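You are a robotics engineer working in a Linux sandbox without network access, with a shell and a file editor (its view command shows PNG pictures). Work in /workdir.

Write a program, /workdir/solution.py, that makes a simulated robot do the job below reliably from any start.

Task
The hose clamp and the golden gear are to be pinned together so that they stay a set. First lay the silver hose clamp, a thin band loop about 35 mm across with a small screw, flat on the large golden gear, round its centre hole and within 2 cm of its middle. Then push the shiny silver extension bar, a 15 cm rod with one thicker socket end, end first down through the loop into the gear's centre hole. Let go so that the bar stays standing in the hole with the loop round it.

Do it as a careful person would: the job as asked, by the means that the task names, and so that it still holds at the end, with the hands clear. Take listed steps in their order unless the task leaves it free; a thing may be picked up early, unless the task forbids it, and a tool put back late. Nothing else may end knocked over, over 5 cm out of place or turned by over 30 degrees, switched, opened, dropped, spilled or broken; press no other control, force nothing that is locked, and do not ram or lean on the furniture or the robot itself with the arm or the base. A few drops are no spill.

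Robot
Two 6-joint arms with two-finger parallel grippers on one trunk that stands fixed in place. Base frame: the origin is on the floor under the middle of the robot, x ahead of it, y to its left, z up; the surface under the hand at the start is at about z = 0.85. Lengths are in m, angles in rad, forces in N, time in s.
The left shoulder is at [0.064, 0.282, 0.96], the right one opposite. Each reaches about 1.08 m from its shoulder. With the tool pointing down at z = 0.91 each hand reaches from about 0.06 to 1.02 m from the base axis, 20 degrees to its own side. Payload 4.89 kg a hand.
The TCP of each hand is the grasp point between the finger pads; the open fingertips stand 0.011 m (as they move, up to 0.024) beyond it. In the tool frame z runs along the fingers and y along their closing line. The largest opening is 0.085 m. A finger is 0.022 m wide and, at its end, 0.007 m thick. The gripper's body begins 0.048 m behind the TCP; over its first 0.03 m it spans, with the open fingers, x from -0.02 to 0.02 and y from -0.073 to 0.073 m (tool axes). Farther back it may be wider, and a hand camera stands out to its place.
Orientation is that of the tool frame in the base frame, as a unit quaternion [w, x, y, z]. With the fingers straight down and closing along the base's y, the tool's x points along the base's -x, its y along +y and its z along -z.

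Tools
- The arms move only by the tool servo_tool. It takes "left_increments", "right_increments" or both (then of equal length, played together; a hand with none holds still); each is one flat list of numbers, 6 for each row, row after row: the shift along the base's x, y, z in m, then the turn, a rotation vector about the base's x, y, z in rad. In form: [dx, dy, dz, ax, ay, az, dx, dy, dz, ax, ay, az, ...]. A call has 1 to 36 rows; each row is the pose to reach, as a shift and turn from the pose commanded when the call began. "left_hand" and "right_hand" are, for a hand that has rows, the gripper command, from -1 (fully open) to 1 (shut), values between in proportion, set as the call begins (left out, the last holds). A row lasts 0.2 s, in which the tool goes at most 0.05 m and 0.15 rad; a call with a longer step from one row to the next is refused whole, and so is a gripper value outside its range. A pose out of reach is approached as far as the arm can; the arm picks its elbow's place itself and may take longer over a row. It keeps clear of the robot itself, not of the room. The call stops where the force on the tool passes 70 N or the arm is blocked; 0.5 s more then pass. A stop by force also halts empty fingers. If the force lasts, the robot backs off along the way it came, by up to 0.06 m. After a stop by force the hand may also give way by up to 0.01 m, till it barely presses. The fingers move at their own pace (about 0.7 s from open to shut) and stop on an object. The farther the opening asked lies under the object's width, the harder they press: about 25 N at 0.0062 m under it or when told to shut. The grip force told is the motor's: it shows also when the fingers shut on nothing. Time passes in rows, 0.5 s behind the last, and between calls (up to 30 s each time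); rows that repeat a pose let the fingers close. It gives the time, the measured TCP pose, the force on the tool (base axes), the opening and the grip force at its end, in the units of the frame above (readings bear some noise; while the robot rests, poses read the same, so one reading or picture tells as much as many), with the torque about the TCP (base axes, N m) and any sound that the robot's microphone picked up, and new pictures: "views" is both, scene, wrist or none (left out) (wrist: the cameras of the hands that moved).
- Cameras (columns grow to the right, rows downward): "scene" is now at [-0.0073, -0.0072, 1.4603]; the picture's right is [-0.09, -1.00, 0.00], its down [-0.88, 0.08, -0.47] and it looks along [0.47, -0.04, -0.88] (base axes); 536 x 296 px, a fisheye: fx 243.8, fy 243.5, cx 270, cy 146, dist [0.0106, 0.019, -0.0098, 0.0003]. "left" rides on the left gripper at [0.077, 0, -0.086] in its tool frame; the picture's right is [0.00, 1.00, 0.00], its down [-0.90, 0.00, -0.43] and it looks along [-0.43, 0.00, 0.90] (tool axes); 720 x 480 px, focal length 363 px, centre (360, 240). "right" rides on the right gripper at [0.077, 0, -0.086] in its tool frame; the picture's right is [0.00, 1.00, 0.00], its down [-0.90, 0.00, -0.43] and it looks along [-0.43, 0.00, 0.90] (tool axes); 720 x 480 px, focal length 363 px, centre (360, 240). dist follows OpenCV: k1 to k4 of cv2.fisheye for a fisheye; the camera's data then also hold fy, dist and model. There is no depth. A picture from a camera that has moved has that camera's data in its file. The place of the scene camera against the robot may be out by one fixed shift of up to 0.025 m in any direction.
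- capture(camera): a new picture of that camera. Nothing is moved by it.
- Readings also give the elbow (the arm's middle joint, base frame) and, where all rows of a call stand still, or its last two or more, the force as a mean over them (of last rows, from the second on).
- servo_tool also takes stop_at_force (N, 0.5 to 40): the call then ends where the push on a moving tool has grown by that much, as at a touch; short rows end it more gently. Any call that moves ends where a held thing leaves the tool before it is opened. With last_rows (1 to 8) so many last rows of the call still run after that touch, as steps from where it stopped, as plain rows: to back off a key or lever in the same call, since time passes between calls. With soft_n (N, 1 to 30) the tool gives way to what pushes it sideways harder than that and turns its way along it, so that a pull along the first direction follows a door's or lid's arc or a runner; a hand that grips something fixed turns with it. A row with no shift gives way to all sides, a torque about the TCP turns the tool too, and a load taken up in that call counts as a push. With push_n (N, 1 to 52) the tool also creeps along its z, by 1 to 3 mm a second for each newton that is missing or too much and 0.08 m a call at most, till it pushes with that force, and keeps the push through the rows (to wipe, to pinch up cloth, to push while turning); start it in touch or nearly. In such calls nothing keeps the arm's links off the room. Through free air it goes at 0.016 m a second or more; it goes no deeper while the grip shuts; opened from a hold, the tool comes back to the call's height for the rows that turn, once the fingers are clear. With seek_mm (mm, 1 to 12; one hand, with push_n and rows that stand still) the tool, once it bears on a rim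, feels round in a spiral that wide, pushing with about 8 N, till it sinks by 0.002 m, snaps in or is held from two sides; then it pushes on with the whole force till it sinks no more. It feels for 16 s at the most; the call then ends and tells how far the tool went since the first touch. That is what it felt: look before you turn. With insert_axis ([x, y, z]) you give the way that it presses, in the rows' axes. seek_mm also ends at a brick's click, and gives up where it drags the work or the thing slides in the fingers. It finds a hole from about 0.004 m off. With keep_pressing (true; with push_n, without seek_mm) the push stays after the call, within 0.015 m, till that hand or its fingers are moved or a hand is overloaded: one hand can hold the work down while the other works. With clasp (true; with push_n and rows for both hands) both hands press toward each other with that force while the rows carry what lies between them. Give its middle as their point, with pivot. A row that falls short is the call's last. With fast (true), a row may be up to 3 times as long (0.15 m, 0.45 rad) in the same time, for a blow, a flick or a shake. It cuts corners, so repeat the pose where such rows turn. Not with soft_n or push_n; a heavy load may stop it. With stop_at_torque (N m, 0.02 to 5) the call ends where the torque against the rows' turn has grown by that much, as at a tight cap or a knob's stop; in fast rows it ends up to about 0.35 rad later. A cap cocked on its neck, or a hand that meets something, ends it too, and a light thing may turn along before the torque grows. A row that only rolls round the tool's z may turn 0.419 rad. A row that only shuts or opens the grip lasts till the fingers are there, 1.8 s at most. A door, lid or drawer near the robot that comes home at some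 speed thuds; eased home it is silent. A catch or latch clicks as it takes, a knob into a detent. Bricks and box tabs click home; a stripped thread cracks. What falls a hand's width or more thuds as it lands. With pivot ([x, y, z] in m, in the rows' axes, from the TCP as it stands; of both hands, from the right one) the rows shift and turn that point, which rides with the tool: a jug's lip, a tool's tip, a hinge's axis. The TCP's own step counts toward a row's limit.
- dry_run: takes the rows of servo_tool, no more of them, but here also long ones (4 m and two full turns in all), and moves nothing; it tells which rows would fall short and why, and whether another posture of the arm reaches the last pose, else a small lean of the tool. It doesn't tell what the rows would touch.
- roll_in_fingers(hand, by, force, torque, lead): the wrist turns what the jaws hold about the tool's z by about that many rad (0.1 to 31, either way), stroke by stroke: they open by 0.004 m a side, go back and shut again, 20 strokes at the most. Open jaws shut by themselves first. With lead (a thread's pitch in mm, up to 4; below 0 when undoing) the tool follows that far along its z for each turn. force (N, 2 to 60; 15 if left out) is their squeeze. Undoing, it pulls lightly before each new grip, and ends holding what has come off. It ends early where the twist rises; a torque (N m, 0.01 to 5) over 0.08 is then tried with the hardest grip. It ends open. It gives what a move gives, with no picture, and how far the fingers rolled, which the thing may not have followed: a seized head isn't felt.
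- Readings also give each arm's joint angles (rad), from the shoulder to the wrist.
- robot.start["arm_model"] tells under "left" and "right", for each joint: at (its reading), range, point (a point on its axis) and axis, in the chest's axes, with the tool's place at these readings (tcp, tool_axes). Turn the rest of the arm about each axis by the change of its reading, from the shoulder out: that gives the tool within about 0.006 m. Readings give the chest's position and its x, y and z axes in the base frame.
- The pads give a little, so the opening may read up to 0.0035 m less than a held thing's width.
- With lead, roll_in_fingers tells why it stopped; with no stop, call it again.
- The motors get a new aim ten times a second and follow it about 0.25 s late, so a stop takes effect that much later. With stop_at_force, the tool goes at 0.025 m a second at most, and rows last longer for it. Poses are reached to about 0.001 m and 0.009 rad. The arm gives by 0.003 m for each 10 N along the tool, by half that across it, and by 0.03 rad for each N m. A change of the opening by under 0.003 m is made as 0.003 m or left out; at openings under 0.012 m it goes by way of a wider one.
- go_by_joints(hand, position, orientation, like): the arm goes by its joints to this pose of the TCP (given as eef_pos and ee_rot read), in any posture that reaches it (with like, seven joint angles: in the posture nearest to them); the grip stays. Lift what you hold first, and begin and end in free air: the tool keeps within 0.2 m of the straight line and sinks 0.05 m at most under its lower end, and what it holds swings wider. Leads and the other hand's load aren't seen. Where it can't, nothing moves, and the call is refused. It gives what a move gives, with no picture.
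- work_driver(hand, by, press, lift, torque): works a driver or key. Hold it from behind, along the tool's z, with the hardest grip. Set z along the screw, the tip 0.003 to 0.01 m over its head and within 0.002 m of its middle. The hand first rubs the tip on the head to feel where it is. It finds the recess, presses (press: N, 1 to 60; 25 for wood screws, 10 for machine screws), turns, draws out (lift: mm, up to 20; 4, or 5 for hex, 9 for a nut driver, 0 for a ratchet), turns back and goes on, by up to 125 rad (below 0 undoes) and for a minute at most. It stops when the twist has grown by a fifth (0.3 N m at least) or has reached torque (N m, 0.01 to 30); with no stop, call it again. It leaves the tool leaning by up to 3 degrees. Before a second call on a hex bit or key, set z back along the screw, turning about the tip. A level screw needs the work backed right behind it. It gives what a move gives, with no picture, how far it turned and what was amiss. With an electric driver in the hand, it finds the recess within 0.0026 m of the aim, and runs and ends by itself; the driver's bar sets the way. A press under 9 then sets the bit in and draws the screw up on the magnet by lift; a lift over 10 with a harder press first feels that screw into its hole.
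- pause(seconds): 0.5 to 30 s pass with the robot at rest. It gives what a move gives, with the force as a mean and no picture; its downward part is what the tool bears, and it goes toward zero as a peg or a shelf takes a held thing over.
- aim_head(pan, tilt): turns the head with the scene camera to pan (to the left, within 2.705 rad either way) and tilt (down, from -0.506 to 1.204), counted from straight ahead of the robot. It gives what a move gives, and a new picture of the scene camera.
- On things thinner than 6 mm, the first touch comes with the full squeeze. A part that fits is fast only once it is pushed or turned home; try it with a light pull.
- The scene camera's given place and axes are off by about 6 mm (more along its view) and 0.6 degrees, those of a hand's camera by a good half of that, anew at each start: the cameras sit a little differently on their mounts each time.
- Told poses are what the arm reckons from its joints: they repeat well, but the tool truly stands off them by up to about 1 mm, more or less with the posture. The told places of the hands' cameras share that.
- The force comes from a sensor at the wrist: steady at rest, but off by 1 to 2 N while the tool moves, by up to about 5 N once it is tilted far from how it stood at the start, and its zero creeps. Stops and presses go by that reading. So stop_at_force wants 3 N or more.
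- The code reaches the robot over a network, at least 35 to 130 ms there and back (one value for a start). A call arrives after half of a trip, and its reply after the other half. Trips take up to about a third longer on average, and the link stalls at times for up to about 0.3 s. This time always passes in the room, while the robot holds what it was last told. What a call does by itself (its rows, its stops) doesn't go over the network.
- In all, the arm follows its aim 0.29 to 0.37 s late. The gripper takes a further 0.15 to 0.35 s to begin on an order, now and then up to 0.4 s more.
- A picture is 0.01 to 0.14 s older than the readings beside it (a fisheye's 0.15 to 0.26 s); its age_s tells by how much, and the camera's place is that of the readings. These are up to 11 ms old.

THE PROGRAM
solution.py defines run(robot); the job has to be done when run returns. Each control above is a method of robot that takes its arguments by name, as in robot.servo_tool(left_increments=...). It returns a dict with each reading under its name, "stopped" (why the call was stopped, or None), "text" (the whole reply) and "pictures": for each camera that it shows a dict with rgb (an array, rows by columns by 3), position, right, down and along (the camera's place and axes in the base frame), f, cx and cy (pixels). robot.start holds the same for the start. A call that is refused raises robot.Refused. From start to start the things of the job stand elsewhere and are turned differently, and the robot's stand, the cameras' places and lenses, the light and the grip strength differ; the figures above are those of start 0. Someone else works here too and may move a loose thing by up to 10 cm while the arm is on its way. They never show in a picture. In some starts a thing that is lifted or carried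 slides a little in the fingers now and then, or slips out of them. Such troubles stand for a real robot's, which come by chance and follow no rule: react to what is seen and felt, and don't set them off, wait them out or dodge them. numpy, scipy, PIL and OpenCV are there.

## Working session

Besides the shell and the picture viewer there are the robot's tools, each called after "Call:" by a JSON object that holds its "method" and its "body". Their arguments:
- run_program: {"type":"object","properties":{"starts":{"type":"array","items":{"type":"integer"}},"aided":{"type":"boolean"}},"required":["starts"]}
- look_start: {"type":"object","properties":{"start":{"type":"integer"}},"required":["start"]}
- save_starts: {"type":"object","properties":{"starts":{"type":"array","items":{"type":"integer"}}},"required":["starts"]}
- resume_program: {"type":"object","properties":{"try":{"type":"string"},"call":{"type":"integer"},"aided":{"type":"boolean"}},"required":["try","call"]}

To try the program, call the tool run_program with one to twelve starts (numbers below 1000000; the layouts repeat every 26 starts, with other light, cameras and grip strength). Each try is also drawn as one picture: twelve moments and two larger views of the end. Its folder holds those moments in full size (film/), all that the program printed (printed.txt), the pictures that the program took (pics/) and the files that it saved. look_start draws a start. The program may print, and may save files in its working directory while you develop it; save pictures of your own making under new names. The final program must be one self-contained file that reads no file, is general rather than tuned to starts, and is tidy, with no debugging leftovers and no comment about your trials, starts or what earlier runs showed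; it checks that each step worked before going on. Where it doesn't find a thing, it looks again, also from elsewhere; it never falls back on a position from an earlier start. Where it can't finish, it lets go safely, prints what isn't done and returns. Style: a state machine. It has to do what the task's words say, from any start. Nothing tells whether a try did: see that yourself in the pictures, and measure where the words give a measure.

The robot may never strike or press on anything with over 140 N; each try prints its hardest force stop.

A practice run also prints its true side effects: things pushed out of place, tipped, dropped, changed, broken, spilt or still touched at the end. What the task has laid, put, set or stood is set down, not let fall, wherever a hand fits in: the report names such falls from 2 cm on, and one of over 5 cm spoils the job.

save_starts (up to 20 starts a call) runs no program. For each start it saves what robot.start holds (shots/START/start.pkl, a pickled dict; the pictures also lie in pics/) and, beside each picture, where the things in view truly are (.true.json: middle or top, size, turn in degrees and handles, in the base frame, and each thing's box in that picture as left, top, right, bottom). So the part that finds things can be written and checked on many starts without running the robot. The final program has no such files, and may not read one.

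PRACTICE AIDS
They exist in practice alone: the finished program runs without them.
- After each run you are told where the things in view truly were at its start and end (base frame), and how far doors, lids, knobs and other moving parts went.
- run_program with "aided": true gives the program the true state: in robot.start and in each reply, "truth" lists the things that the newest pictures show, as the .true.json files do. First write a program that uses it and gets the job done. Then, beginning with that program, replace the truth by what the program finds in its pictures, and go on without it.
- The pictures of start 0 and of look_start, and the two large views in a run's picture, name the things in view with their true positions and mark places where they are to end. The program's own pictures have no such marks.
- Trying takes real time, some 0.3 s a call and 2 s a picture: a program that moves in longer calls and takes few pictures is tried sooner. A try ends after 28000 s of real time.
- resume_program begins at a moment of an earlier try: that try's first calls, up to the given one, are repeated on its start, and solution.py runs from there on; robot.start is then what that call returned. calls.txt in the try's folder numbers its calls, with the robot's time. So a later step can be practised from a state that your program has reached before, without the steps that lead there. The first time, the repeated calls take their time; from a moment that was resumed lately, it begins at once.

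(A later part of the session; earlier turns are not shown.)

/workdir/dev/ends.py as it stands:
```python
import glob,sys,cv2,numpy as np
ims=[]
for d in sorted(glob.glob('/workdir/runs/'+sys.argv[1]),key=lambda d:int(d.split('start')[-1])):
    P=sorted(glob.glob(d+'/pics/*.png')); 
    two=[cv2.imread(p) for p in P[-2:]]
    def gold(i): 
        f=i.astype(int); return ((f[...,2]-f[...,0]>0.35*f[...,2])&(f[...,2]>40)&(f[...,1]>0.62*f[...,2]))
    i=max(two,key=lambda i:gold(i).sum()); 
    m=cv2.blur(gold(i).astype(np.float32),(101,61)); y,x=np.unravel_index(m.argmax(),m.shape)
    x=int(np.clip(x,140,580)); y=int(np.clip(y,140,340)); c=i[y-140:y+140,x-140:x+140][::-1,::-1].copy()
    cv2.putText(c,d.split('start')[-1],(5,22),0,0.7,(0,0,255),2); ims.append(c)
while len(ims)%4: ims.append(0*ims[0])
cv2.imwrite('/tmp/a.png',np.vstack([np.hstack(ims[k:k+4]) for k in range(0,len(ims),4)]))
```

View /tmp/a.png

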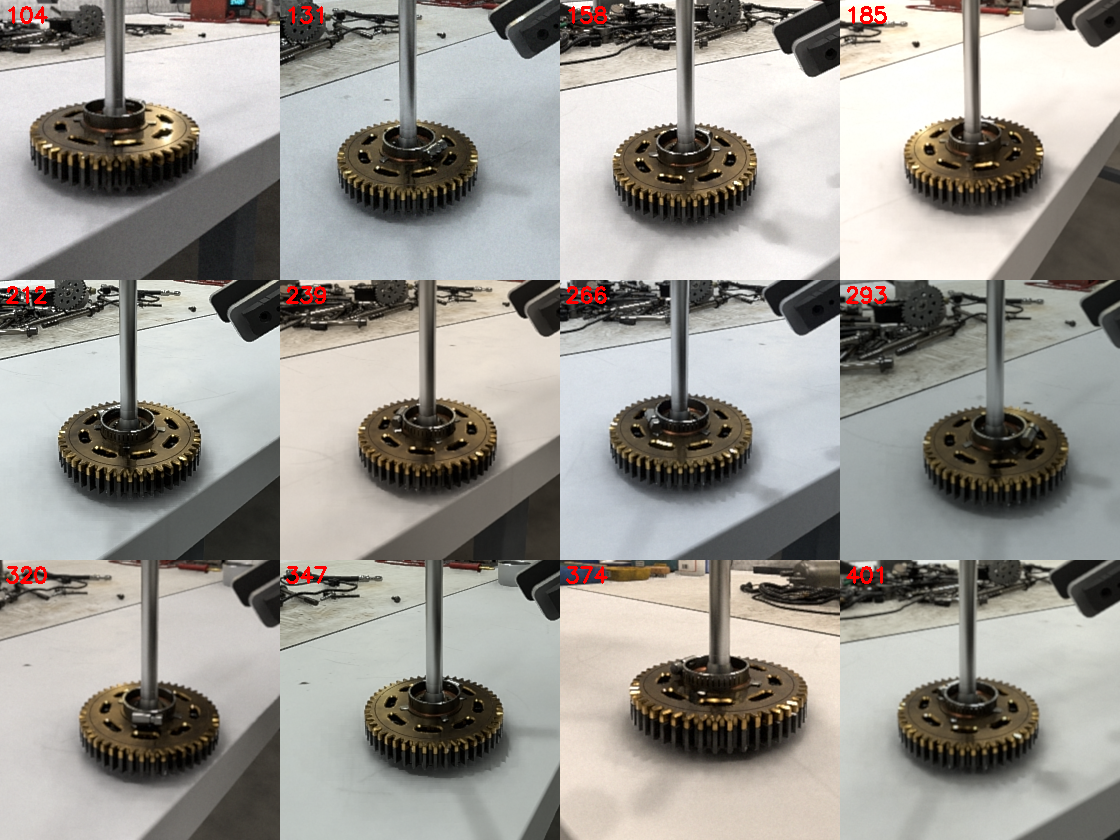

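Call:
{"method": "run_program", "body": {"starts": [428,455,482,509,536,563,590,617,644,671,698,725]}}

```text
start 428: the program ran to its end; ended at 204 s after 112 calls; force stops 0; side effects: none; picture: runs/017_start428/film.png
truly, at the start (base frame, m): 35 mm hose clamp middle [0.601, 0.188, 0.854], turned 35.0 degrees; golden primary gear middle [0.711, -0.008, 0.86], turned -131.0 degrees; extension bar middle [0.723, -0.288, 0.859], turned 41.0 degrees; M6 x 25 flange bolt middle [0.846, -0.338, 0.857], turned 147.0 degrees
truly, at the end (base frame, m): 35 mm hose clamp middle [0.712, -0.007, 0.875], turned 36.0 degrees; golden primary gear middle [0.711, -0.008, 0.86], turned -131.0 degrees; extension bar middle [0.714, -0.01, 0.925], turned -52.0 degrees; steel oil cup middle [0.75, -0.61, 0.873], turned -90.0 degrees
truly, parts that move: oil pump gear turns from 0 (shut) to 360 (open) degrees: -0 at the start, -0 to -0 on the way, -0 at the end
take_bar: the fingers did not shut on the right width
Done: the bar stands in the gear's hole with the clamp round it.

start 455: the program ran to its end; ended at 158 s after 91 calls; force stops 0; side effects: none; picture: runs/017_start455/film.png
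truly, at the start (base frame, m): 35 mm hose clamp middle [0.486, -0.026, 0.854], turned 10.0 degrees; golden primary gear middle [0.505, -0.135, 0.86], turned 97.0 degrees; extension bar middle [0.602, -0.331, 0.859], turned 82.0 degrees; steel oil cup middle [0.7, -0.71, 0.873], turned -90.0 degrees; M6 x 25 flange bolt middle [0.796, -0.438, 0.857], turned 147.0 degrees; small oiling brush middle [0.712, -0.851, 0.855], turned -85.0 degrees; M6 x 42 flange bolt middle [0.879, -0.404, 0.857], turned 63.0 degrees; red test probe middle [0.846, -0.79, 0.864], turned -180.0 degrees; M4 x 10 pan screw middle [0.891, -0.405, 0.855], turned -89.0 degrees; M6 x 25 flange bolt middle [0.9, -0.384, 0.857], turned -86.0 degrees
truly, at the end (base frame, m): 35 mm hose clamp middle [0.509, -0.135, 0.875], turned 11.0 degrees; golden primary gear middle [0.505, -0.135, 0.86], turned 97.0 degrees; extension bar middle [0.503, -0.135, 0.925], turned -141.0 degrees; steel oil cup middle [0.7, -0.71, 0.873], turned -90.0 degrees
truly, parts that move: oil pump gear turns from 0 (shut) to 360 (open) degrees: -0 at the start, -0 to -0 on the way, -0 at the end
Done: the bar stands in the gear's hole with the clamp round it.

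start 482: the program ran to its end; ended at 161 s after 94 calls; force stops 0; side effects: none; picture: runs/017_start482/film.png
truly, at the start (base frame, m): 35 mm hose clamp middle [0.524, 0.331, 0.854], turned -20.0 degrees; golden primary gear middle [0.595, -0.1, 0.86], turned -79.0 degrees; extension bar middle [0.707, -0.293, 0.859], turned -39.0 degrees; M6 x 25 flange bolt middle [0.846, -0.338, 0.857], turned 147.0 degrees; M6 x 42 flange bolt middle [0.929, -0.304, 0.857], turned 63.0 degrees; M4 x 10 pan screw middle [0.941, -0.305, 0.855], turned -89.0 degrees; M6 x 25 flange bolt middle [0.95, -0.284, 0.857], turned -86.0 degrees; sealing washer middle [0.954, -0.262, 0.853], turned -90.0 degrees; steel oil cup middle [0.75, -0.61, 0.873], turned -90.0 degrees; M6 x 18 socket screw middle [0.967, -0.302, 0.857], turned 93.0 degrees; long pickup cable middle [0.977, -0.287, 0.859]; M10 x 105 head bolt middle [0.922, -0.109, 0.86], turned -77.0 degrees; M5 x 15 flange bolt middle [0.946, -0.138, 0.857], turned -178.0 degrees; M10 x 105 head bolt middle [0.961, -0.145, 0.86], turned -92.0 degrees; M10 x 115 head bolt middle [0.992, -0.253, 0.86], turned -8.0 degrees; oil pump gear middle [0.993, -0.151, 0.89], turned to -0.0 degrees (shut 0.0, open 360.0)
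truly, at the end (base frame, m): 35 mm hose clamp middle [0.599, -0.101, 0.875], turned -19.0 degrees; golden primary gear middle [0.595, -0.1, 0.86], turned -79.0 degrees; extension bar middle [0.594, -0.101, 0.925], turned -135.0 degrees; steel oil cup middle [0.75, -0.61, 0.873], turned -90.0 degrees
truly, parts that move: oil pump gear turns from 0 (shut) to 360 (open) degrees: -0 at the start, -0 to -0 on the way, -0 at the end
Done: the bar stands in the gear's hole with the clamp round it.

start 509: the program ran to its end; ended at 167 s after 94 calls; force stops 0; side effects: none; picture: runs/017_start509/film.png
truly, at the start (base frame, m): 35 mm hose clamp middle [0.761, 0.347, 0.854], turned -171.0 degrees; golden primary gear middle [0.644, -0.01, 0.86], turned 35.0 degrees; extension bar middle [0.771, -0.079, 0.859], turned -64.0 degrees
truly, at the end (base frame, m): 35 mm hose clamp middle [0.639, -0.012, 0.875], turned -171.0 degrees; golden primary gear middle [0.644, -0.01, 0.86], turned 35.0 degrees; extension bar middle [0.643, -0.012, 0.925], turned -132.0 degrees
truly, parts that move: oil pump gear turns from 0 (shut) to 360 (open) degrees: -0 at the start, -0 to -0 on the way, -0 at the end
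Done: the bar stands in the gear's hole with the clamp round it.

start 536: the program ran to its end; ended at 165 s after 94 calls; force stops 0; side effects: none; picture: runs/017_start536/film.png
truly, at the start (base frame, m): 35 mm hose clamp middle [0.641, 0.104, 0.854], turned 67.0 degrees; golden primary gear middle [0.682, -0.137, 0.86], turned 97.0 degrees; extension bar middle [0.562, -0.185, 0.859], turned 131.0 degrees; M6 x 25 flange bolt middle [0.846, -0.338, 0.857], turned 147.0 degrees
truly, at the end (base frame, m): 35 mm hose clamp middle [0.683, -0.135, 0.875], turned 67.0 degrees; golden primary gear middle [0.682, -0.137, 0.86], turned 97.0 degrees; extension bar middle [0.68, -0.138, 0.925], turned -142.0 degrees; steel oil cup middle [0.75, -0.61, 0.873], turned -90.0 degrees
truly, parts that move: oil pump gear turns from 0 (shut) to 360 (open) degrees: -0 at the start, -0 to -0 on the way, -0 at the end
Done: the bar stands in the gear's hole with the clamp round it.

start 563: the program ran to its end; ended at 294 s after 163 calls; force stops 0; side effects: none; picture: runs/017_start563/film.png
truly, at the start (base frame, m): 35 mm hose clamp middle [0.633, 0.295, 0.854], turned 126.0 degrees; golden primary gear middle [0.698, 0.018, 0.86], turned -134.0 degrees; extension bar middle [0.579, -0.167, 0.859], turned -131.0 degrees
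truly, at the end (base frame, m): 35 mm hose clamp middle [0.694, 0.019, 0.875], turned 140.0 degrees; golden primary gear middle [0.698, 0.018, 0.86], turned -134.0 degrees; extension bar middle [0.697, 0.017, 0.925], turned -144.0 degrees; steel oil cup middle [0.7, -0.66, 0.873], turned -90.0 degrees
truly, parts that move: oil pump gear turns from 0 (shut) to 360 (open) degrees: -0 at the start, -0 to -0 on the way, -0 at the end
turn_bar: the load slipped out of the fingers
take_bar: the fingers did not shut on the right width
turn_bar: the load slipped out of the fingers
Done: the bar stands in the gear's hole with the clamp round it.

start 590: the program ran to its end; ended at 162 s after 92 calls; force stops 0; side effects: none; picture: runs/017_start590/film.png
truly, at the start (base frame, m): 35 mm hose clamp middle [0.485, 0.132, 0.854], turned 123.0 degrees; golden primary gear middle [0.684, 0.096, 0.86], turned -110.0 degrees; extension bar middle [0.572, -0.271, 0.859], turned -93.0 degrees; M6 x 25 flange bolt middle [0.796, -0.338, 0.857], turned 147.0 degrees; brass cable eye middle [0.904, 0.198, 0.87], turned 107.0 degrees; thin black lead middle [0.908, 0.214, 0.857]; M10 x 105 head bolt middle [0.854, 0.024, 0.86], turned -129.0 degrees; thin signal wire middle [0.906, 0.069, 0.869]; rubber grommet middle [0.932, 0.122, 0.858], turned -90.0 degrees; M10 x 105 head bolt middle [0.872, -0.109, 0.86], turned -77.0 degrees; M6 x 42 flange bolt middle [0.879, -0.304, 0.857], turned 63.0 degrees; M6 x 20 flange bolt middle [0.92, 0.08, 0.857], turned -74.0 degrees; earth lead middle [0.97, 0.27, 0.858]; M5 x 15 flange bolt middle [0.896, -0.138, 0.857], turned -178.0 degrees; ribbed starter cable middle [0.976, 0.231, 0.863]; M4 x 10 pan screw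 middle [0.891, -0.305, 0.855], turned -89.0 degrees
truly, at the end (base frame, m): 35 mm hose clamp middle [0.681, 0.098, 0.875], turned 121.0 degrees; golden primary gear middle [0.684, 0.096, 0.86], turned -110.0 degrees; extension bar middle [0.684, 0.094, 0.925], turned -125.0 degrees; steel oil cup middle [0.7, -0.61, 0.873], turned -90.0 degrees
truly, parts that move: oil pump gear turns from 0 (shut) to 360 (open) degrees: -0 at the start, -0 to -0 on the way, -0 at the end
Done: the bar stands in the gear's hole with the clamp round it.

start 617: the program ran to its end; ended at 160 s after 93 calls; force stops 0; side effects: none; picture: runs/017_start617/film.png
truly, at the start (base frame, m): 35 mm hose clamp middle [0.477, 0.045, 0.854], turned 56.0 degrees; golden primary gear middle [0.494, 0.179, 0.86], turned 68.0 degrees; extension bar middle [0.602, -0.339, 0.859], turned 74.0 degrees; brass cable eye middle [0.904, 0.198, 0.87], turned 107.0 degrees; thin black lead middle [0.908, 0.214, 0.857]; M6 x 25 flange bolt middle [0.796, -0.338, 0.857], turned 147.0 degrees
truly, at the end (base frame, m): 35 mm hose clamp middle [0.497, 0.182, 0.875], turned 57.0 degrees; golden primary gear middle [0.494, 0.179, 0.86], turned 68.0 degrees; extension bar middle [0.493, 0.177, 0.925], turned -118.0 degrees; steel oil cup middle [0.7, -0.61, 0.873], turned -90.0 degrees
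truly, parts that move: oil pump gear turns from 0 (shut) to 360 (open) degrees: -0 at the start, -0 to -0 on the way, -0 at the end
Done: the bar stands in the gear's hole with the clamp round it.

start 644: the program ran to its end; ended at 168 s after 94 calls; force stops 0; side effects: none; picture: runs/017_start644/film.png
truly, at the start (base frame, m): 35 mm hose clamp middle [0.611, 0.374, 0.854], turned 117.0 degrees; golden primary gear middle [0.624, -0.048, 0.86], turned -96.0 degrees; extension bar middle [0.722, -0.171, 0.859], turned 14.0 degrees
truly, at the end (base frame, m): 35 mm hose clamp middle [0.624, -0.046, 0.875], turned 118.0 degrees; golden primary gear middle [0.624, -0.048, 0.86], turned -96.0 degrees; extension bar middle [0.623, -0.049, 0.925], turned -134.0 degrees; steel oil cup middle [0.75, -0.61, 0.873], turned -90.0 degrees
truly, parts that move: oil pump gear turns from 0 (shut) to 360 (open) degrees: -0 at the start, -0 to -0 on the way, -0 at the end
Done: the bar stands in the gear's hole with the clamp round it.

start 671: the program ran to its end; ended at 194 s after 110 calls; force stops 0; side effects: none; picture: runs/017_start671/film.png
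truly, at the start (base frame, m): 35 mm hose clamp middle [0.54, 0.026, 0.854], turned 31.0 degrees; golden primary gear middle [0.609, -0.274, 0.86], turned -177.0 degrees; extension bar middle [0.669, -0.173, 0.859], turned 158.0 degrees; M6 x 25 flange bolt middle [0.846, -0.438, 0.857], turned 147.0 degrees; steel oil cup middle [0.75, -0.71, 0.873], turned -90.0 degrees; M6 x 42 flange bolt middle [0.929, -0.404, 0.857], turned 63.0 degrees; M4 x 10 pan screw middle [0.941, -0.404, 0.855], turned -89.0 degrees; M6 x 25 flange bolt middle [0.95, -0.384, 0.857], turned -86.0 degrees; sealing washer middle [0.954, -0.361, 0.853], turned -90.0 degrees; M6 x 18 socket screw middle [0.967, -0.402, 0.857], turned 93.0 degrees; long pickup cable middle [0.978, -0.387, 0.859]; M10 x 105 head bolt middle [0.922, -0.208, 0.86], turned -77.0 degrees
truly, at the end (base frame, m): 35 mm hose clamp middle [0.611, -0.274, 0.875], turned 32.0 degrees; golden primary gear middle [0.609, -0.274, 0.86], turned -177.0 degrees; extension bar middle [0.607, -0.275, 0.925], turned -150.0 degrees
truly, parts that move: oil pump gear turns from 0 (shut) to 360 (open) degrees: -0 at the start, -0 to -0 on the way, -0 at the end
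take_bar: the fingertips did not meet the surface where it should be
Done: the bar stands in the gear's hole with the clamp round it.

start 698: the program ran to its end; ended at 160 s after 93 calls; force stops 0; side effects: none; picture: runs/017_start698/film.png
truly, at the start (base frame, m): 35 mm hose clamp middle [0.529, 0.307, 0.854], turned -38.0 degrees; golden primary gear middle [0.56, 0.054, 0.86], turned -13.0 degrees; extension bar middle [0.689, -0.147, 0.859], turned -129.0 degrees
truly, at the end (base frame, m): 35 mm hose clamp middle [0.562, 0.054, 0.875], turned -39.0 degrees; golden primary gear middle [0.56, 0.054, 0.86], turned -13.0 degrees; extension bar middle [0.56, 0.053, 0.925], turned -123.0 degrees; steel oil cup middle [0.75, -0.61, 0.873], turned -90.0 degrees
truly, parts that move: oil pump gear turns from 0 (shut) to 360 (open) degrees: -0 at the start, -0 to -0 on the way, -0 at the end
Done: the bar stands in the gear's hole with the clamp round it.

start 725: the program ran to its end; ended at 155 s after 92 calls; force stops 0; side effects: none; picture: runs/017_start725/film.png
truly, at the start (base frame, m): 35 mm hose clamp middle [0.634, 0.418, 0.854], turned -3.0 degrees; golden primary gear middle [0.545, 0.106, 0.86], turned -96.0 degrees; extension bar middle [0.626, -0.132, 0.859], turned 54.0 degrees; M10 x 105 head bolt middle [0.922, -0.109, 0.86], turned -77.0 degrees; M10 x 105 head bolt middle [0.904, 0.024, 0.86], turned -129.0 degrees
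truly, at the end (base frame, m): 35 mm hose clamp middle [0.547, 0.104, 0.875], turned -2.0 degrees; golden primary gear middle [0.545, 0.106, 0.86], turned -96.0 degrees; extension bar middle [0.543, 0.105, 0.925], turned -124.0 degrees; steel oil cup middle [0.75, -0.61, 0.873], turned -90.0 degrees
truly, parts that move: oil pump gear turns from 0 (shut) to 360 (open) degrees: -0 at the start, -0 to -0 on the way, -0 at the end
Done: the bar stands in the gear's hole with the clamp round it.
```

Call:
{"method": "run_program", "body": {"starts": [752,779,1001,2002,3003,4004,5005,6007,7011,8019,9023,10037]}}

```text
start 752: the program ran to its end; ended at 301 s after 166 calls; force stops 0; side effects: none; picture: runs/018_start752/film.png
truly, at the start (base frame, m): 35 mm hose clamp middle [0.57, 0.138, 0.854], turned -2.0 degrees; golden primary gear middle [0.534, 0.006, 0.86], turned -146.0 degrees; extension bar middle [0.551, -0.211, 0.859], turned 128.0 degrees; thin black lead middle [0.908, 0.114, 0.857]
truly, at the end (base frame, m): 35 mm hose clamp middle [0.536, 0.005, 0.875], turned -2.0 degrees; golden primary gear middle [0.534, 0.006, 0.86], turned -146.0 degrees; extension bar middle [0.532, 0.004, 0.925], turned -139.0 degrees; steel oil cup middle [0.7, -0.71, 0.873], turned -90.0 degrees
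truly, parts that move: oil pump gear turns from 0 (shut) to 360 (open) degrees: -0 at the start, -0 to -0 on the way, -0 at the end
take_bar: the load slipped out of the fingers
take_bar: the load slipped out of the fingers
take_bar: the load slipped out of the fingers
Done: the bar stands in the gear's hole with the clamp round it.

start 779: the program ran to its end; ended at 200 s after 112 calls; force stops 0; side effects: none; picture: runs/018_start779/film.png
truly, at the start (base frame, m): 35 mm hose clamp middle [0.702, 0.193, 0.854], turned 60.0 degrees; golden primary gear middle [0.651, -0.235, 0.86], turned 105.0 degrees; extension bar middle [0.681, -0.457, 0.859], turned -92.0 degrees; M6 x 25 flange bolt middle [0.896, -0.438, 0.857], turned 147.0 degrees; steel oil cup middle [0.8, -0.71, 0.873], turned -90.0 degrees
truly, at the end (base frame, m): 35 mm hose clamp middle [0.653, -0.231, 0.875], turned 65.0 degrees; golden primary gear middle [0.651, -0.235, 0.86], turned 105.0 degrees; extension bar middle [0.649, -0.235, 0.925], turned -157.0 degrees
truly, parts that move: oil pump gear turns from 0 (shut) to 360 (open) degrees: -0 at the start, -0 to -0 on the way, -0 at the end
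take_bar: the fingers did not shut on the right width
Done: the bar stands in the gear's hole with the clamp round it.

start 1001: the program ran to its end; ended at 177 s after 109 calls; force stops 0; side effects: none; picture: runs/018_start1001/film.png
truly, at the start (base frame, m): 35 mm hose clamp middle [0.486, -0.025, 0.854], turned 11.0 degrees; golden primary gear middle [0.505, -0.135, 0.86], turned 97.0 degrees; extension bar middle [0.602, -0.331, 0.859], turned 82.0 degrees; brass cable eye middle [0.904, 0.098, 0.87], turned 107.0 degrees; black wire connector middle [0.853, -0.057, 0.858], turned -141.0 degrees; thin black lead middle [0.908, 0.114, 0.857]; M10 x 105 head bolt middle [0.854, -0.076, 0.86], turned -129.0 degrees; thin signal wire middle [0.906, -0.031, 0.869]; tall 10 mm hex nut middle [0.894, -0.059, 0.856], turned -2.0 degrees; rubber grommet middle [0.931, 0.022, 0.858], turned -90.0 degrees; M6 x 20 flange bolt middle [0.92, -0.02, 0.857], turned -74.0 degrees; clutch lifter plate middle [0.9, -0.078, 0.856], turned -90.0 degrees; M10 x 100 head bolt middle [0.911, -0.08, 0.867], turned -116.0 degrees; steel spacer sleeve middle [0.955, 0.0, 0.866], turned -90.0 degrees; earth lead middle [0.97, 0.17, 0.858]; ribbed starter cable middle [0.976, 0.132, 0.863]
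truly, at the end (base frame, m): 35 mm hose clamp middle [0.507, -0.135, 0.875], turned 17.0 degrees; golden primary gear middle [0.505, -0.135, 0.86], turned 97.0 degrees; extension bar middle [0.504, -0.133, 0.925], turned 120.0 degrees; steel oil cup middle [0.7, -0.71, 0.873], turned -90.0 degrees
truly, parts that move: oil pump gear turns from 0 (shut) to 360 (open) degrees: -0 at the start, -0 to -0 on the way, -0 at the end
take_bar: the fingers did not shut on the right width
Done: the bar stands in the gear's hole with the clamp round it.

start 2002: the program ran to its end; ended at 346 s after 194 calls; force stops 0; side effects: none; picture: runs/018_start2002/film.png
truly, at the start (base frame, m): 35 mm hose clamp middle [0.568, -0.075, 0.854], turned -85.0 degrees; golden primary gear middle [0.545, 0.067, 0.86], turned 151.0 degrees; extension bar middle [0.656, 0.009, 0.859], turned -89.0 degrees
truly, at the end (base frame, m): 35 mm hose clamp middle [0.546, 0.066, 0.875], turned -75.0 degrees; golden primary gear middle [0.545, 0.067, 0.86], turned 151.0 degrees; extension bar middle [0.546, 0.066, 0.925], turned -30.0 degrees
truly, parts that move: oil pump gear turns from 0 (shut) to 360 (open) degrees: -0 at the start, -0 to -0 on the way, -0 at the end
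take_bar: the load slipped out of the fingers
take_bar: the fingertips did not meet the surface where it should be
turn_bar: the load slipped out of the fingers
turn_bar: the load slipped out of the fingers
Done: the bar stands in the gear's hole with the clamp round it.

start 3003: the program ran to its end; ended at 220 s after 138 calls; force stops 0; side effects: none; picture: runs/018_start3003/film.png
truly, at the start (base frame, m): 35 mm hose clamp middle [0.486, -0.025, 0.854], turned 11.0 degrees; golden primary gear middle [0.505, -0.135, 0.86], turned 97.0 degrees; extension bar middle [0.602, -0.331, 0.859], turned 82.0 degrees; M6 x 25 flange bolt middle [0.796, -0.438, 0.857], turned 147.0 degrees; steel oil cup middle [0.7, -0.71, 0.873], turned -90.0 degrees; M6 x 42 flange bolt middle [0.879, -0.404, 0.857], turned 63.0 degrees
truly, at the end (base frame, m): 35 mm hose clamp middle [0.508, -0.134, 0.875], turned 11.0 degrees; golden primary gear middle [0.505, -0.135, 0.86], turned 97.0 degrees; extension bar middle [0.507, -0.135, 0.925], turned 27.0 degrees; steel oil cup middle [0.7, -0.71, 0.873], turned -90.0 degrees
truly, parts that move: oil pump gear turns from 0 (shut) to 360 (open) degrees: -0 at the start, -0 to -0 on the way, -0 at the end
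take_bar: the load slipped out of the fingers
turn_bar: the load slipped out of the fingers
Done: the bar stands in the gear's hole with the clamp round it.

start 4004: the program ran to its end; ended at 165 s after 94 calls; force stops 0; side effects: none; picture: runs/018_start4004/film.png
truly, at the start (base frame, m): 35 mm hose clamp middle [0.568, -0.075, 0.854], turned -85.0 degrees; golden primary gear middle [0.545, 0.067, 0.86], turned 151.0 degrees; extension bar middle [0.656, 0.009, 0.859], turned -89.0 degrees; M10 x 105 head bolt middle [0.904, -0.076, 0.86], turned -129.0 degrees; black wire connector middle [0.903, -0.057, 0.858], turned -141.0 degrees
truly, at the end (base frame, m): 35 mm hose clamp middle [0.547, 0.063, 0.875], turned -85.0 degrees; golden primary gear middle [0.545, 0.067, 0.86], turned 151.0 degrees; extension bar middle [0.544, 0.068, 0.925], turned 140.0 degrees
Done: the bar stands in the gear's hole with the clamp round it.

start 5005: the program ran to its end; ended at 151 s after 91 calls; force stops 0; side effects: none; picture: runs/018_start5005/film.png
truly, at the start (base frame, m): 35 mm hose clamp middle [0.486, -0.025, 0.854], turned 11.0 degrees; golden primary gear middle [0.505, -0.135, 0.86], turned 97.0 degrees; extension bar middle [0.602, -0.331, 0.859], turned 82.0 degrees; black wire connector middle [0.853, -0.057, 0.858], turned -141.0 degrees; M10 x 105 head bolt middle [0.854, -0.076, 0.86], turned -129.0 degrees; brass cable eye middle [0.904, 0.098, 0.87], turned 107.0 degrees; thin black lead middle [0.908, 0.114, 0.857]; thin signal wire middle [0.906, -0.031, 0.869]; tall 10 mm hex nut middle [0.894, -0.059, 0.856], turned -2.0 degrees; M6 x 20 flange bolt middle [0.92, -0.02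, 0.857], turned -74.0 degrees; clutch lifter plate middle [0.9, -0.078, 0.856], turned -90.0 degrees; rubber grommet middle [0.931, 0.022, 0.858], turned -90.0 degrees; M10 x 100 head bolt middle [0.911, -0.08, 0.867], turned -116.0 degrees
truly, at the end (base frame, m): 35 mm hose clamp middle [0.508, -0.134, 0.875], turned 11.0 degrees; golden primary gear middle [0.505, -0.135, 0.86], turned 97.0 degrees; extension bar middle [0.504, -0.136, 0.925], turned -140.0 degrees; M10 x 105 head bolt middle [0.854, -0.076, 0.86], turned -129.0 degrees; black wire connector middle [0.853, -0.057, 0.858], turned -141.0 degrees; M6 x 25 flange bolt middle [0.796, -0.438, 0.857], turned 147.0 degrees; M10 x 105 head bolt middle [0.872, -0.208, 0.86], turned -77.0 degrees
truly, parts that move: oil pump gear turns from 0 (shut) to 360 (open) degrees: -0 at the start, -0 to -0 on the way, -0 at the end
Done: the bar stands in the gear's hole with the clamp round it.

start 6007: the program ran to its end; ended at 205 s after 118 calls; force stops 0; side effects: none; picture: runs/018_start6007/film.png
truly, at the start (base frame, m): 35 mm hose clamp middle [0.694, 0.167, 0.854], turned 168.0 degrees; golden primary gear middle [0.614, -0.081, 0.86], turned 15.0 degrees; extension bar middle [0.595, -0.43, 0.859], turned 119.0 degrees; M6 x 25 flange bolt middle [0.846, -0.438, 0.857], turned 147.0 degrees; M6 x 42 flange bolt middle [0.929, -0.404, 0.857], turned 63.0 degrees; M6 x 25 flange bolt middle [0.95, -0.384, 0.857], turned -86.0 degrees; M10 x 105 head bolt middle [0.922, -0.209, 0.86], turned -77.0 degrees; sealing washer middle [0.954, -0.362, 0.853], turned -90.0 degrees; M5 x 15 flange bolt middle [0.946, -0.238, 0.857], turned -178.0 degrees; M6 x 18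 socket screw middle [0.967, -0.402, 0.857], turned 93.0 degrees; long pickup cable middle [0.977, -0.387, 0.859]; M10 x 105 head bolt middle [0.961, -0.245, 0.86], turned -92.0 degrees
truly, at the end (base frame, m): 35 mm hose clamp middle [0.611, -0.08, 0.875], turned 175.0 degrees; golden primary gear middle [0.614, -0.081, 0.86], turned 15.0 degrees; extension bar middle [0.611, -0.081, 0.925], turned -147.0 degrees
truly, parts that move: oil pump gear turns from 0 (shut) to 360 (open) degrees: -0 at the start, -0 to -0 on the way, -0 at the end
turn_bar: the load slipped out of the fingers
Done: the bar stands in the gear's hole with the clamp round it.

start 7011: the program ran to its end; ended at 225 s after 123 calls; force stops 0; side effects: none; picture: runs/018_start7011/film.png
truly, at the start (base frame, m): 35 mm hose clamp middle [0.633, 0.295, 0.854], turned 126.0 degrees; golden primary gear middle [0.698, 0.018, 0.86], turned -134.0 degrees; extension bar middle [0.579, -0.167, 0.859], turned -131.0 degrees
truly, at the end (base frame, m): 35 mm hose clamp middle [0.696, 0.02, 0.875], turned 126.0 degrees; golden primary gear middle [0.698, 0.018, 0.86], turned -134.0 degrees; extension bar middle [0.697, 0.016, 0.925], turned -130.0 degrees; steel oil cup middle [0.7, -0.66, 0.873], turned -90.0 degrees
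truly, parts that move: oil pump gear turns from 0 (shut) to 360 (open) degrees: -0 at the start, -0 to -0 on the way, -0 at the end
take_bar: the bar is not held where it should be
Done: the bar stands in the gear's hole with the clamp round it.

start 8019: the program ran to its end; ended at 239 s after 135 calls; force stops 0; side effects: none; picture: runs/018_start8019/film.png
truly, at the start (base frame, m): 35 mm hose clamp middle [0.727, 0.4, 0.854], turned 9.0 degrees; golden primary gear middle [0.583, 0.192, 0.86], turned 54.0 degrees; extension bar middle [0.644, -0.202, 0.859], turned 118.0 degrees; M10 x 105 head bolt middle [0.904, 0.024, 0.86], turned -129.0 degrees; black wire connector middle [0.903, 0.043, 0.858], turned -141.0 degrees; M10 x 105 head bolt middle [0.922, -0.109, 0.86], turned -77.0 degrees; M10 x 105 head bolt middle [0.929, -0.063, 0.86], turned -77.0 degrees
truly, at the end (base frame, m): 35 mm hose clamp middle [0.585, 0.193, 0.875], turned 9.0 degrees; golden primary gear middle [0.583, 0.192, 0.86], turned 54.0 degrees; extension bar middle [0.582, 0.191, 0.925], turned -130.0 degrees; steel oil cup middle [0.75, -0.61, 0.873], turned -90.0 degrees
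truly, parts that move: oil pump gear turns from 0 (shut) to 360 (open) degrees: -0 at the start, -0 to -0 on the way, -0 at the end
take_bar: the fingers did not shut on the right width
take_bar: the load slipped out of the fingers
Done: the bar stands in the gear's hole with the clamp round it.

start 9023: the program ran to its end; ended at 165 s after 94 calls; force stops 0; side effects: none; picture: runs/018_start9023/film.png
truly, at the start (base frame, m): 35 mm hose clamp middle [0.694, 0.167, 0.854], turned 168.0 degrees; golden primary gear middle [0.614, -0.081, 0.86], turned 15.0 degrees; extension bar middle [0.595, -0.43, 0.859], turned 119.0 degrees; M6 x 25 flange bolt middle [0.846, -0.438, 0.857], turned 147.0 degrees; M6 x 42 flange bolt middle [0.929, -0.404, 0.857], turned 63.0 degrees; M4 x 10 pan screw middle [0.941, -0.405, 0.855], turned -89.0 degrees; M10 x 105 head bolt middle [0.922, -0.209, 0.86], turned -77.0 degrees; M6 x 25 flange bolt middle [0.95, -0.384, 0.857], turned -86.0 degrees; sealing washer middle [0.954, -0.362, 0.853], turned -90.0 degrees; M5 x 15 flange bolt middle [0.946, -0.238, 0.857], turned -178.0 degrees; M10 x 105 head bolt middle [0.961, -0.245, 0.86], turned -92.0 degrees; M6 x 18 socket screw middle [0.967, -0.402, 0.857], turned 93.0 degrees; M10 x 105 head bolt middle [0.929, -0.163, 0.86], turned -77.0 degrees; long pickup cable middle [0.977, -0.387, 0.859]; oil pump gear middle [0.993, -0.251, 0.89], turned to -0.0 degrees (shut 0.0, open 360.0); white wire connector middle [0.971, -0.231, 0.856], turned 88.0 degrees
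truly, at the end (base frame, m): 35 mm hose clamp middle [0.608, -0.082, 0.875], turned 175.0 degrees; golden primary gear middle [0.614, -0.081, 0.86], turned 15.0 degrees; extension bar middle [0.613, -0.082, 0.925], turned -136.0 degrees
truly, parts that move: oil pump gear turns from 0 (shut) to 360 (open) degrees: -0 at the start, -0 to -0 on the way, -0 at the end
Done: the bar stands in the gear's hole with the clamp round it.

start 10037: the program ran to its end; ended at 310 s after 180 calls; force stops 0; side effects: none; picture: runs/018_start10037/film.png
truly, at the start (base frame, m): 35 mm hose clamp middle [0.694, 0.167, 0.854], turned 168.0 degrees; golden primary gear middle [0.614, -0.081, 0.86], turned 15.0 degrees; extension bar middle [0.595, -0.43, 0.859], turned 119.0 degrees; M6 x 25 flange bolt middle [0.846, -0.438, 0.857], turned 147.0 degrees
truly, at the end (base frame, m): 35 mm hose clamp middle [0.611, -0.081, 0.875], turned 169.0 degrees; golden primary gear middle [0.614, -0.081, 0.86], turned 15.0 degrees; extension bar middle [0.613, -0.082, 0.925], turned -135.0 degrees
truly, parts that move: oil pump gear turns from 0 (shut) to 360 (open) degrees: -0 at the start, -0 to -0 on the way, -0 at the end
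take_bar: the fingers did not shut on the right width
take_bar: the load slipped out of the fingers
take_bar: the load slipped out of the fingers
turn_bar: the load slipped out of the fingers
Done: the bar stands in the gear's hole with the clamp round it.
```

```bash
cd /workdir; python dev/ends.py '01[78]*'; python - <<'P'
import cv2; i=cv2.imread('/tmp/a.png'); h=i.shape[0]//2; import numpy as np
cv2.imwrite('/tmp/a.png',cv2.resize(np.hstack([i[:h],i[h:]]),None,fx=0.7,fy=0.7,interpolation=cv2.INTER_AREA))
P
cmp solution.py dev/solution_016.py && echo same; cat runs/01[678]*/printed.txt | sort | uniq -c; echo slips in $(grep -l slipped runs/01[678]*/printed.txt | wc -l); echo missed in $(grep -lE "right width|did not meet|not held" runs/01[678]*/printed.txt | wc -l); grep -nE "truth|open\(|pickle|import |start [0-9]|trial|debug" solution.py; grep -n "print(" solution.py
```

```text
same
     36 Done: the bar stands in the gear's hole with the clamp round it.
      1 take_bar: the bar is not held where it should be
     10 take_bar: the fingers did not shut on the right width
      2 take_bar: the fingertips did not meet the surface where it should be
     10 take_bar: the load slipped out of the fingers
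     10 turn_bar: the load slipped out of the fingers
slips in 10
missed in 13
6:import itertools
7:from collections import Counter, namedtuple
8:from contextlib import suppress
9:from functools import cached_property
11:import cv2
12:import numpy as np
13:from scipy.spatial.transform import Rotation
96:                trials = best + stencil * steps / 2 ** level
97:                values = score(trials)
99:                best, value = trials[winner], values[winner]
790:                    print(f"{name}: {trouble}")
801:        print(f"Not done: {undone} ({reason}).")
1184:        print("Done: the bar stands in the gear's hole with the clamp round it.")
```

View /tmp/a.png

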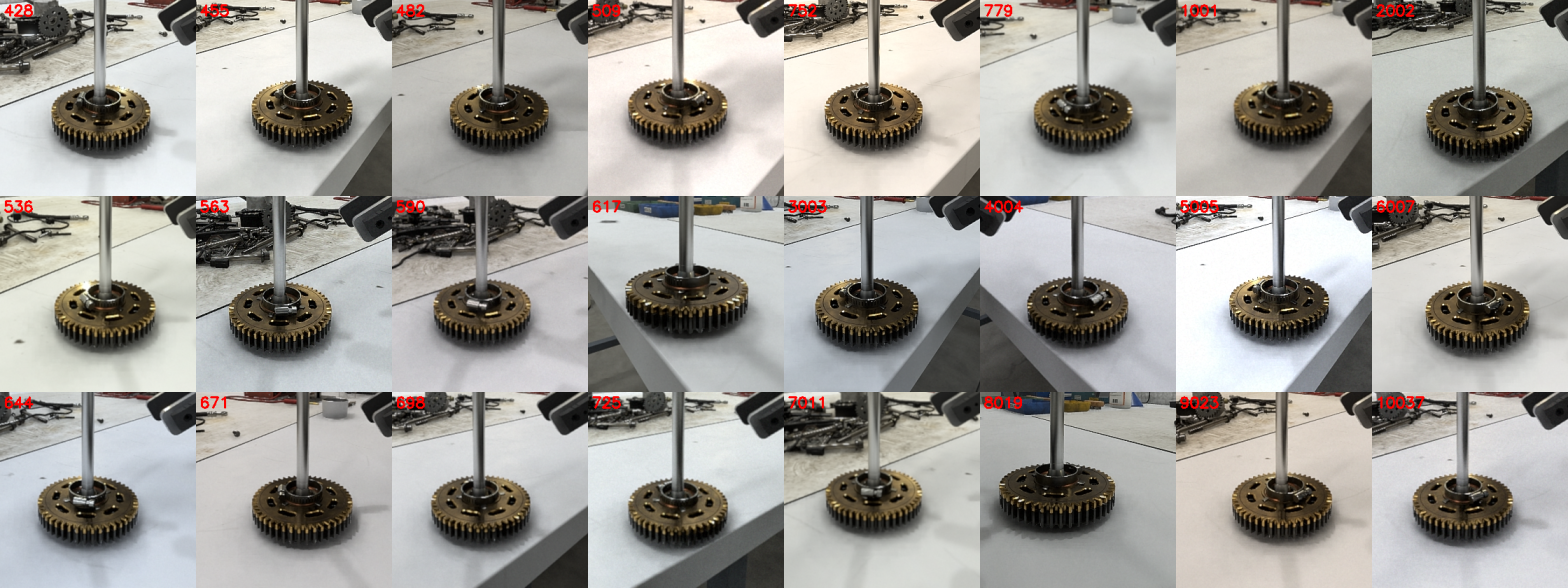

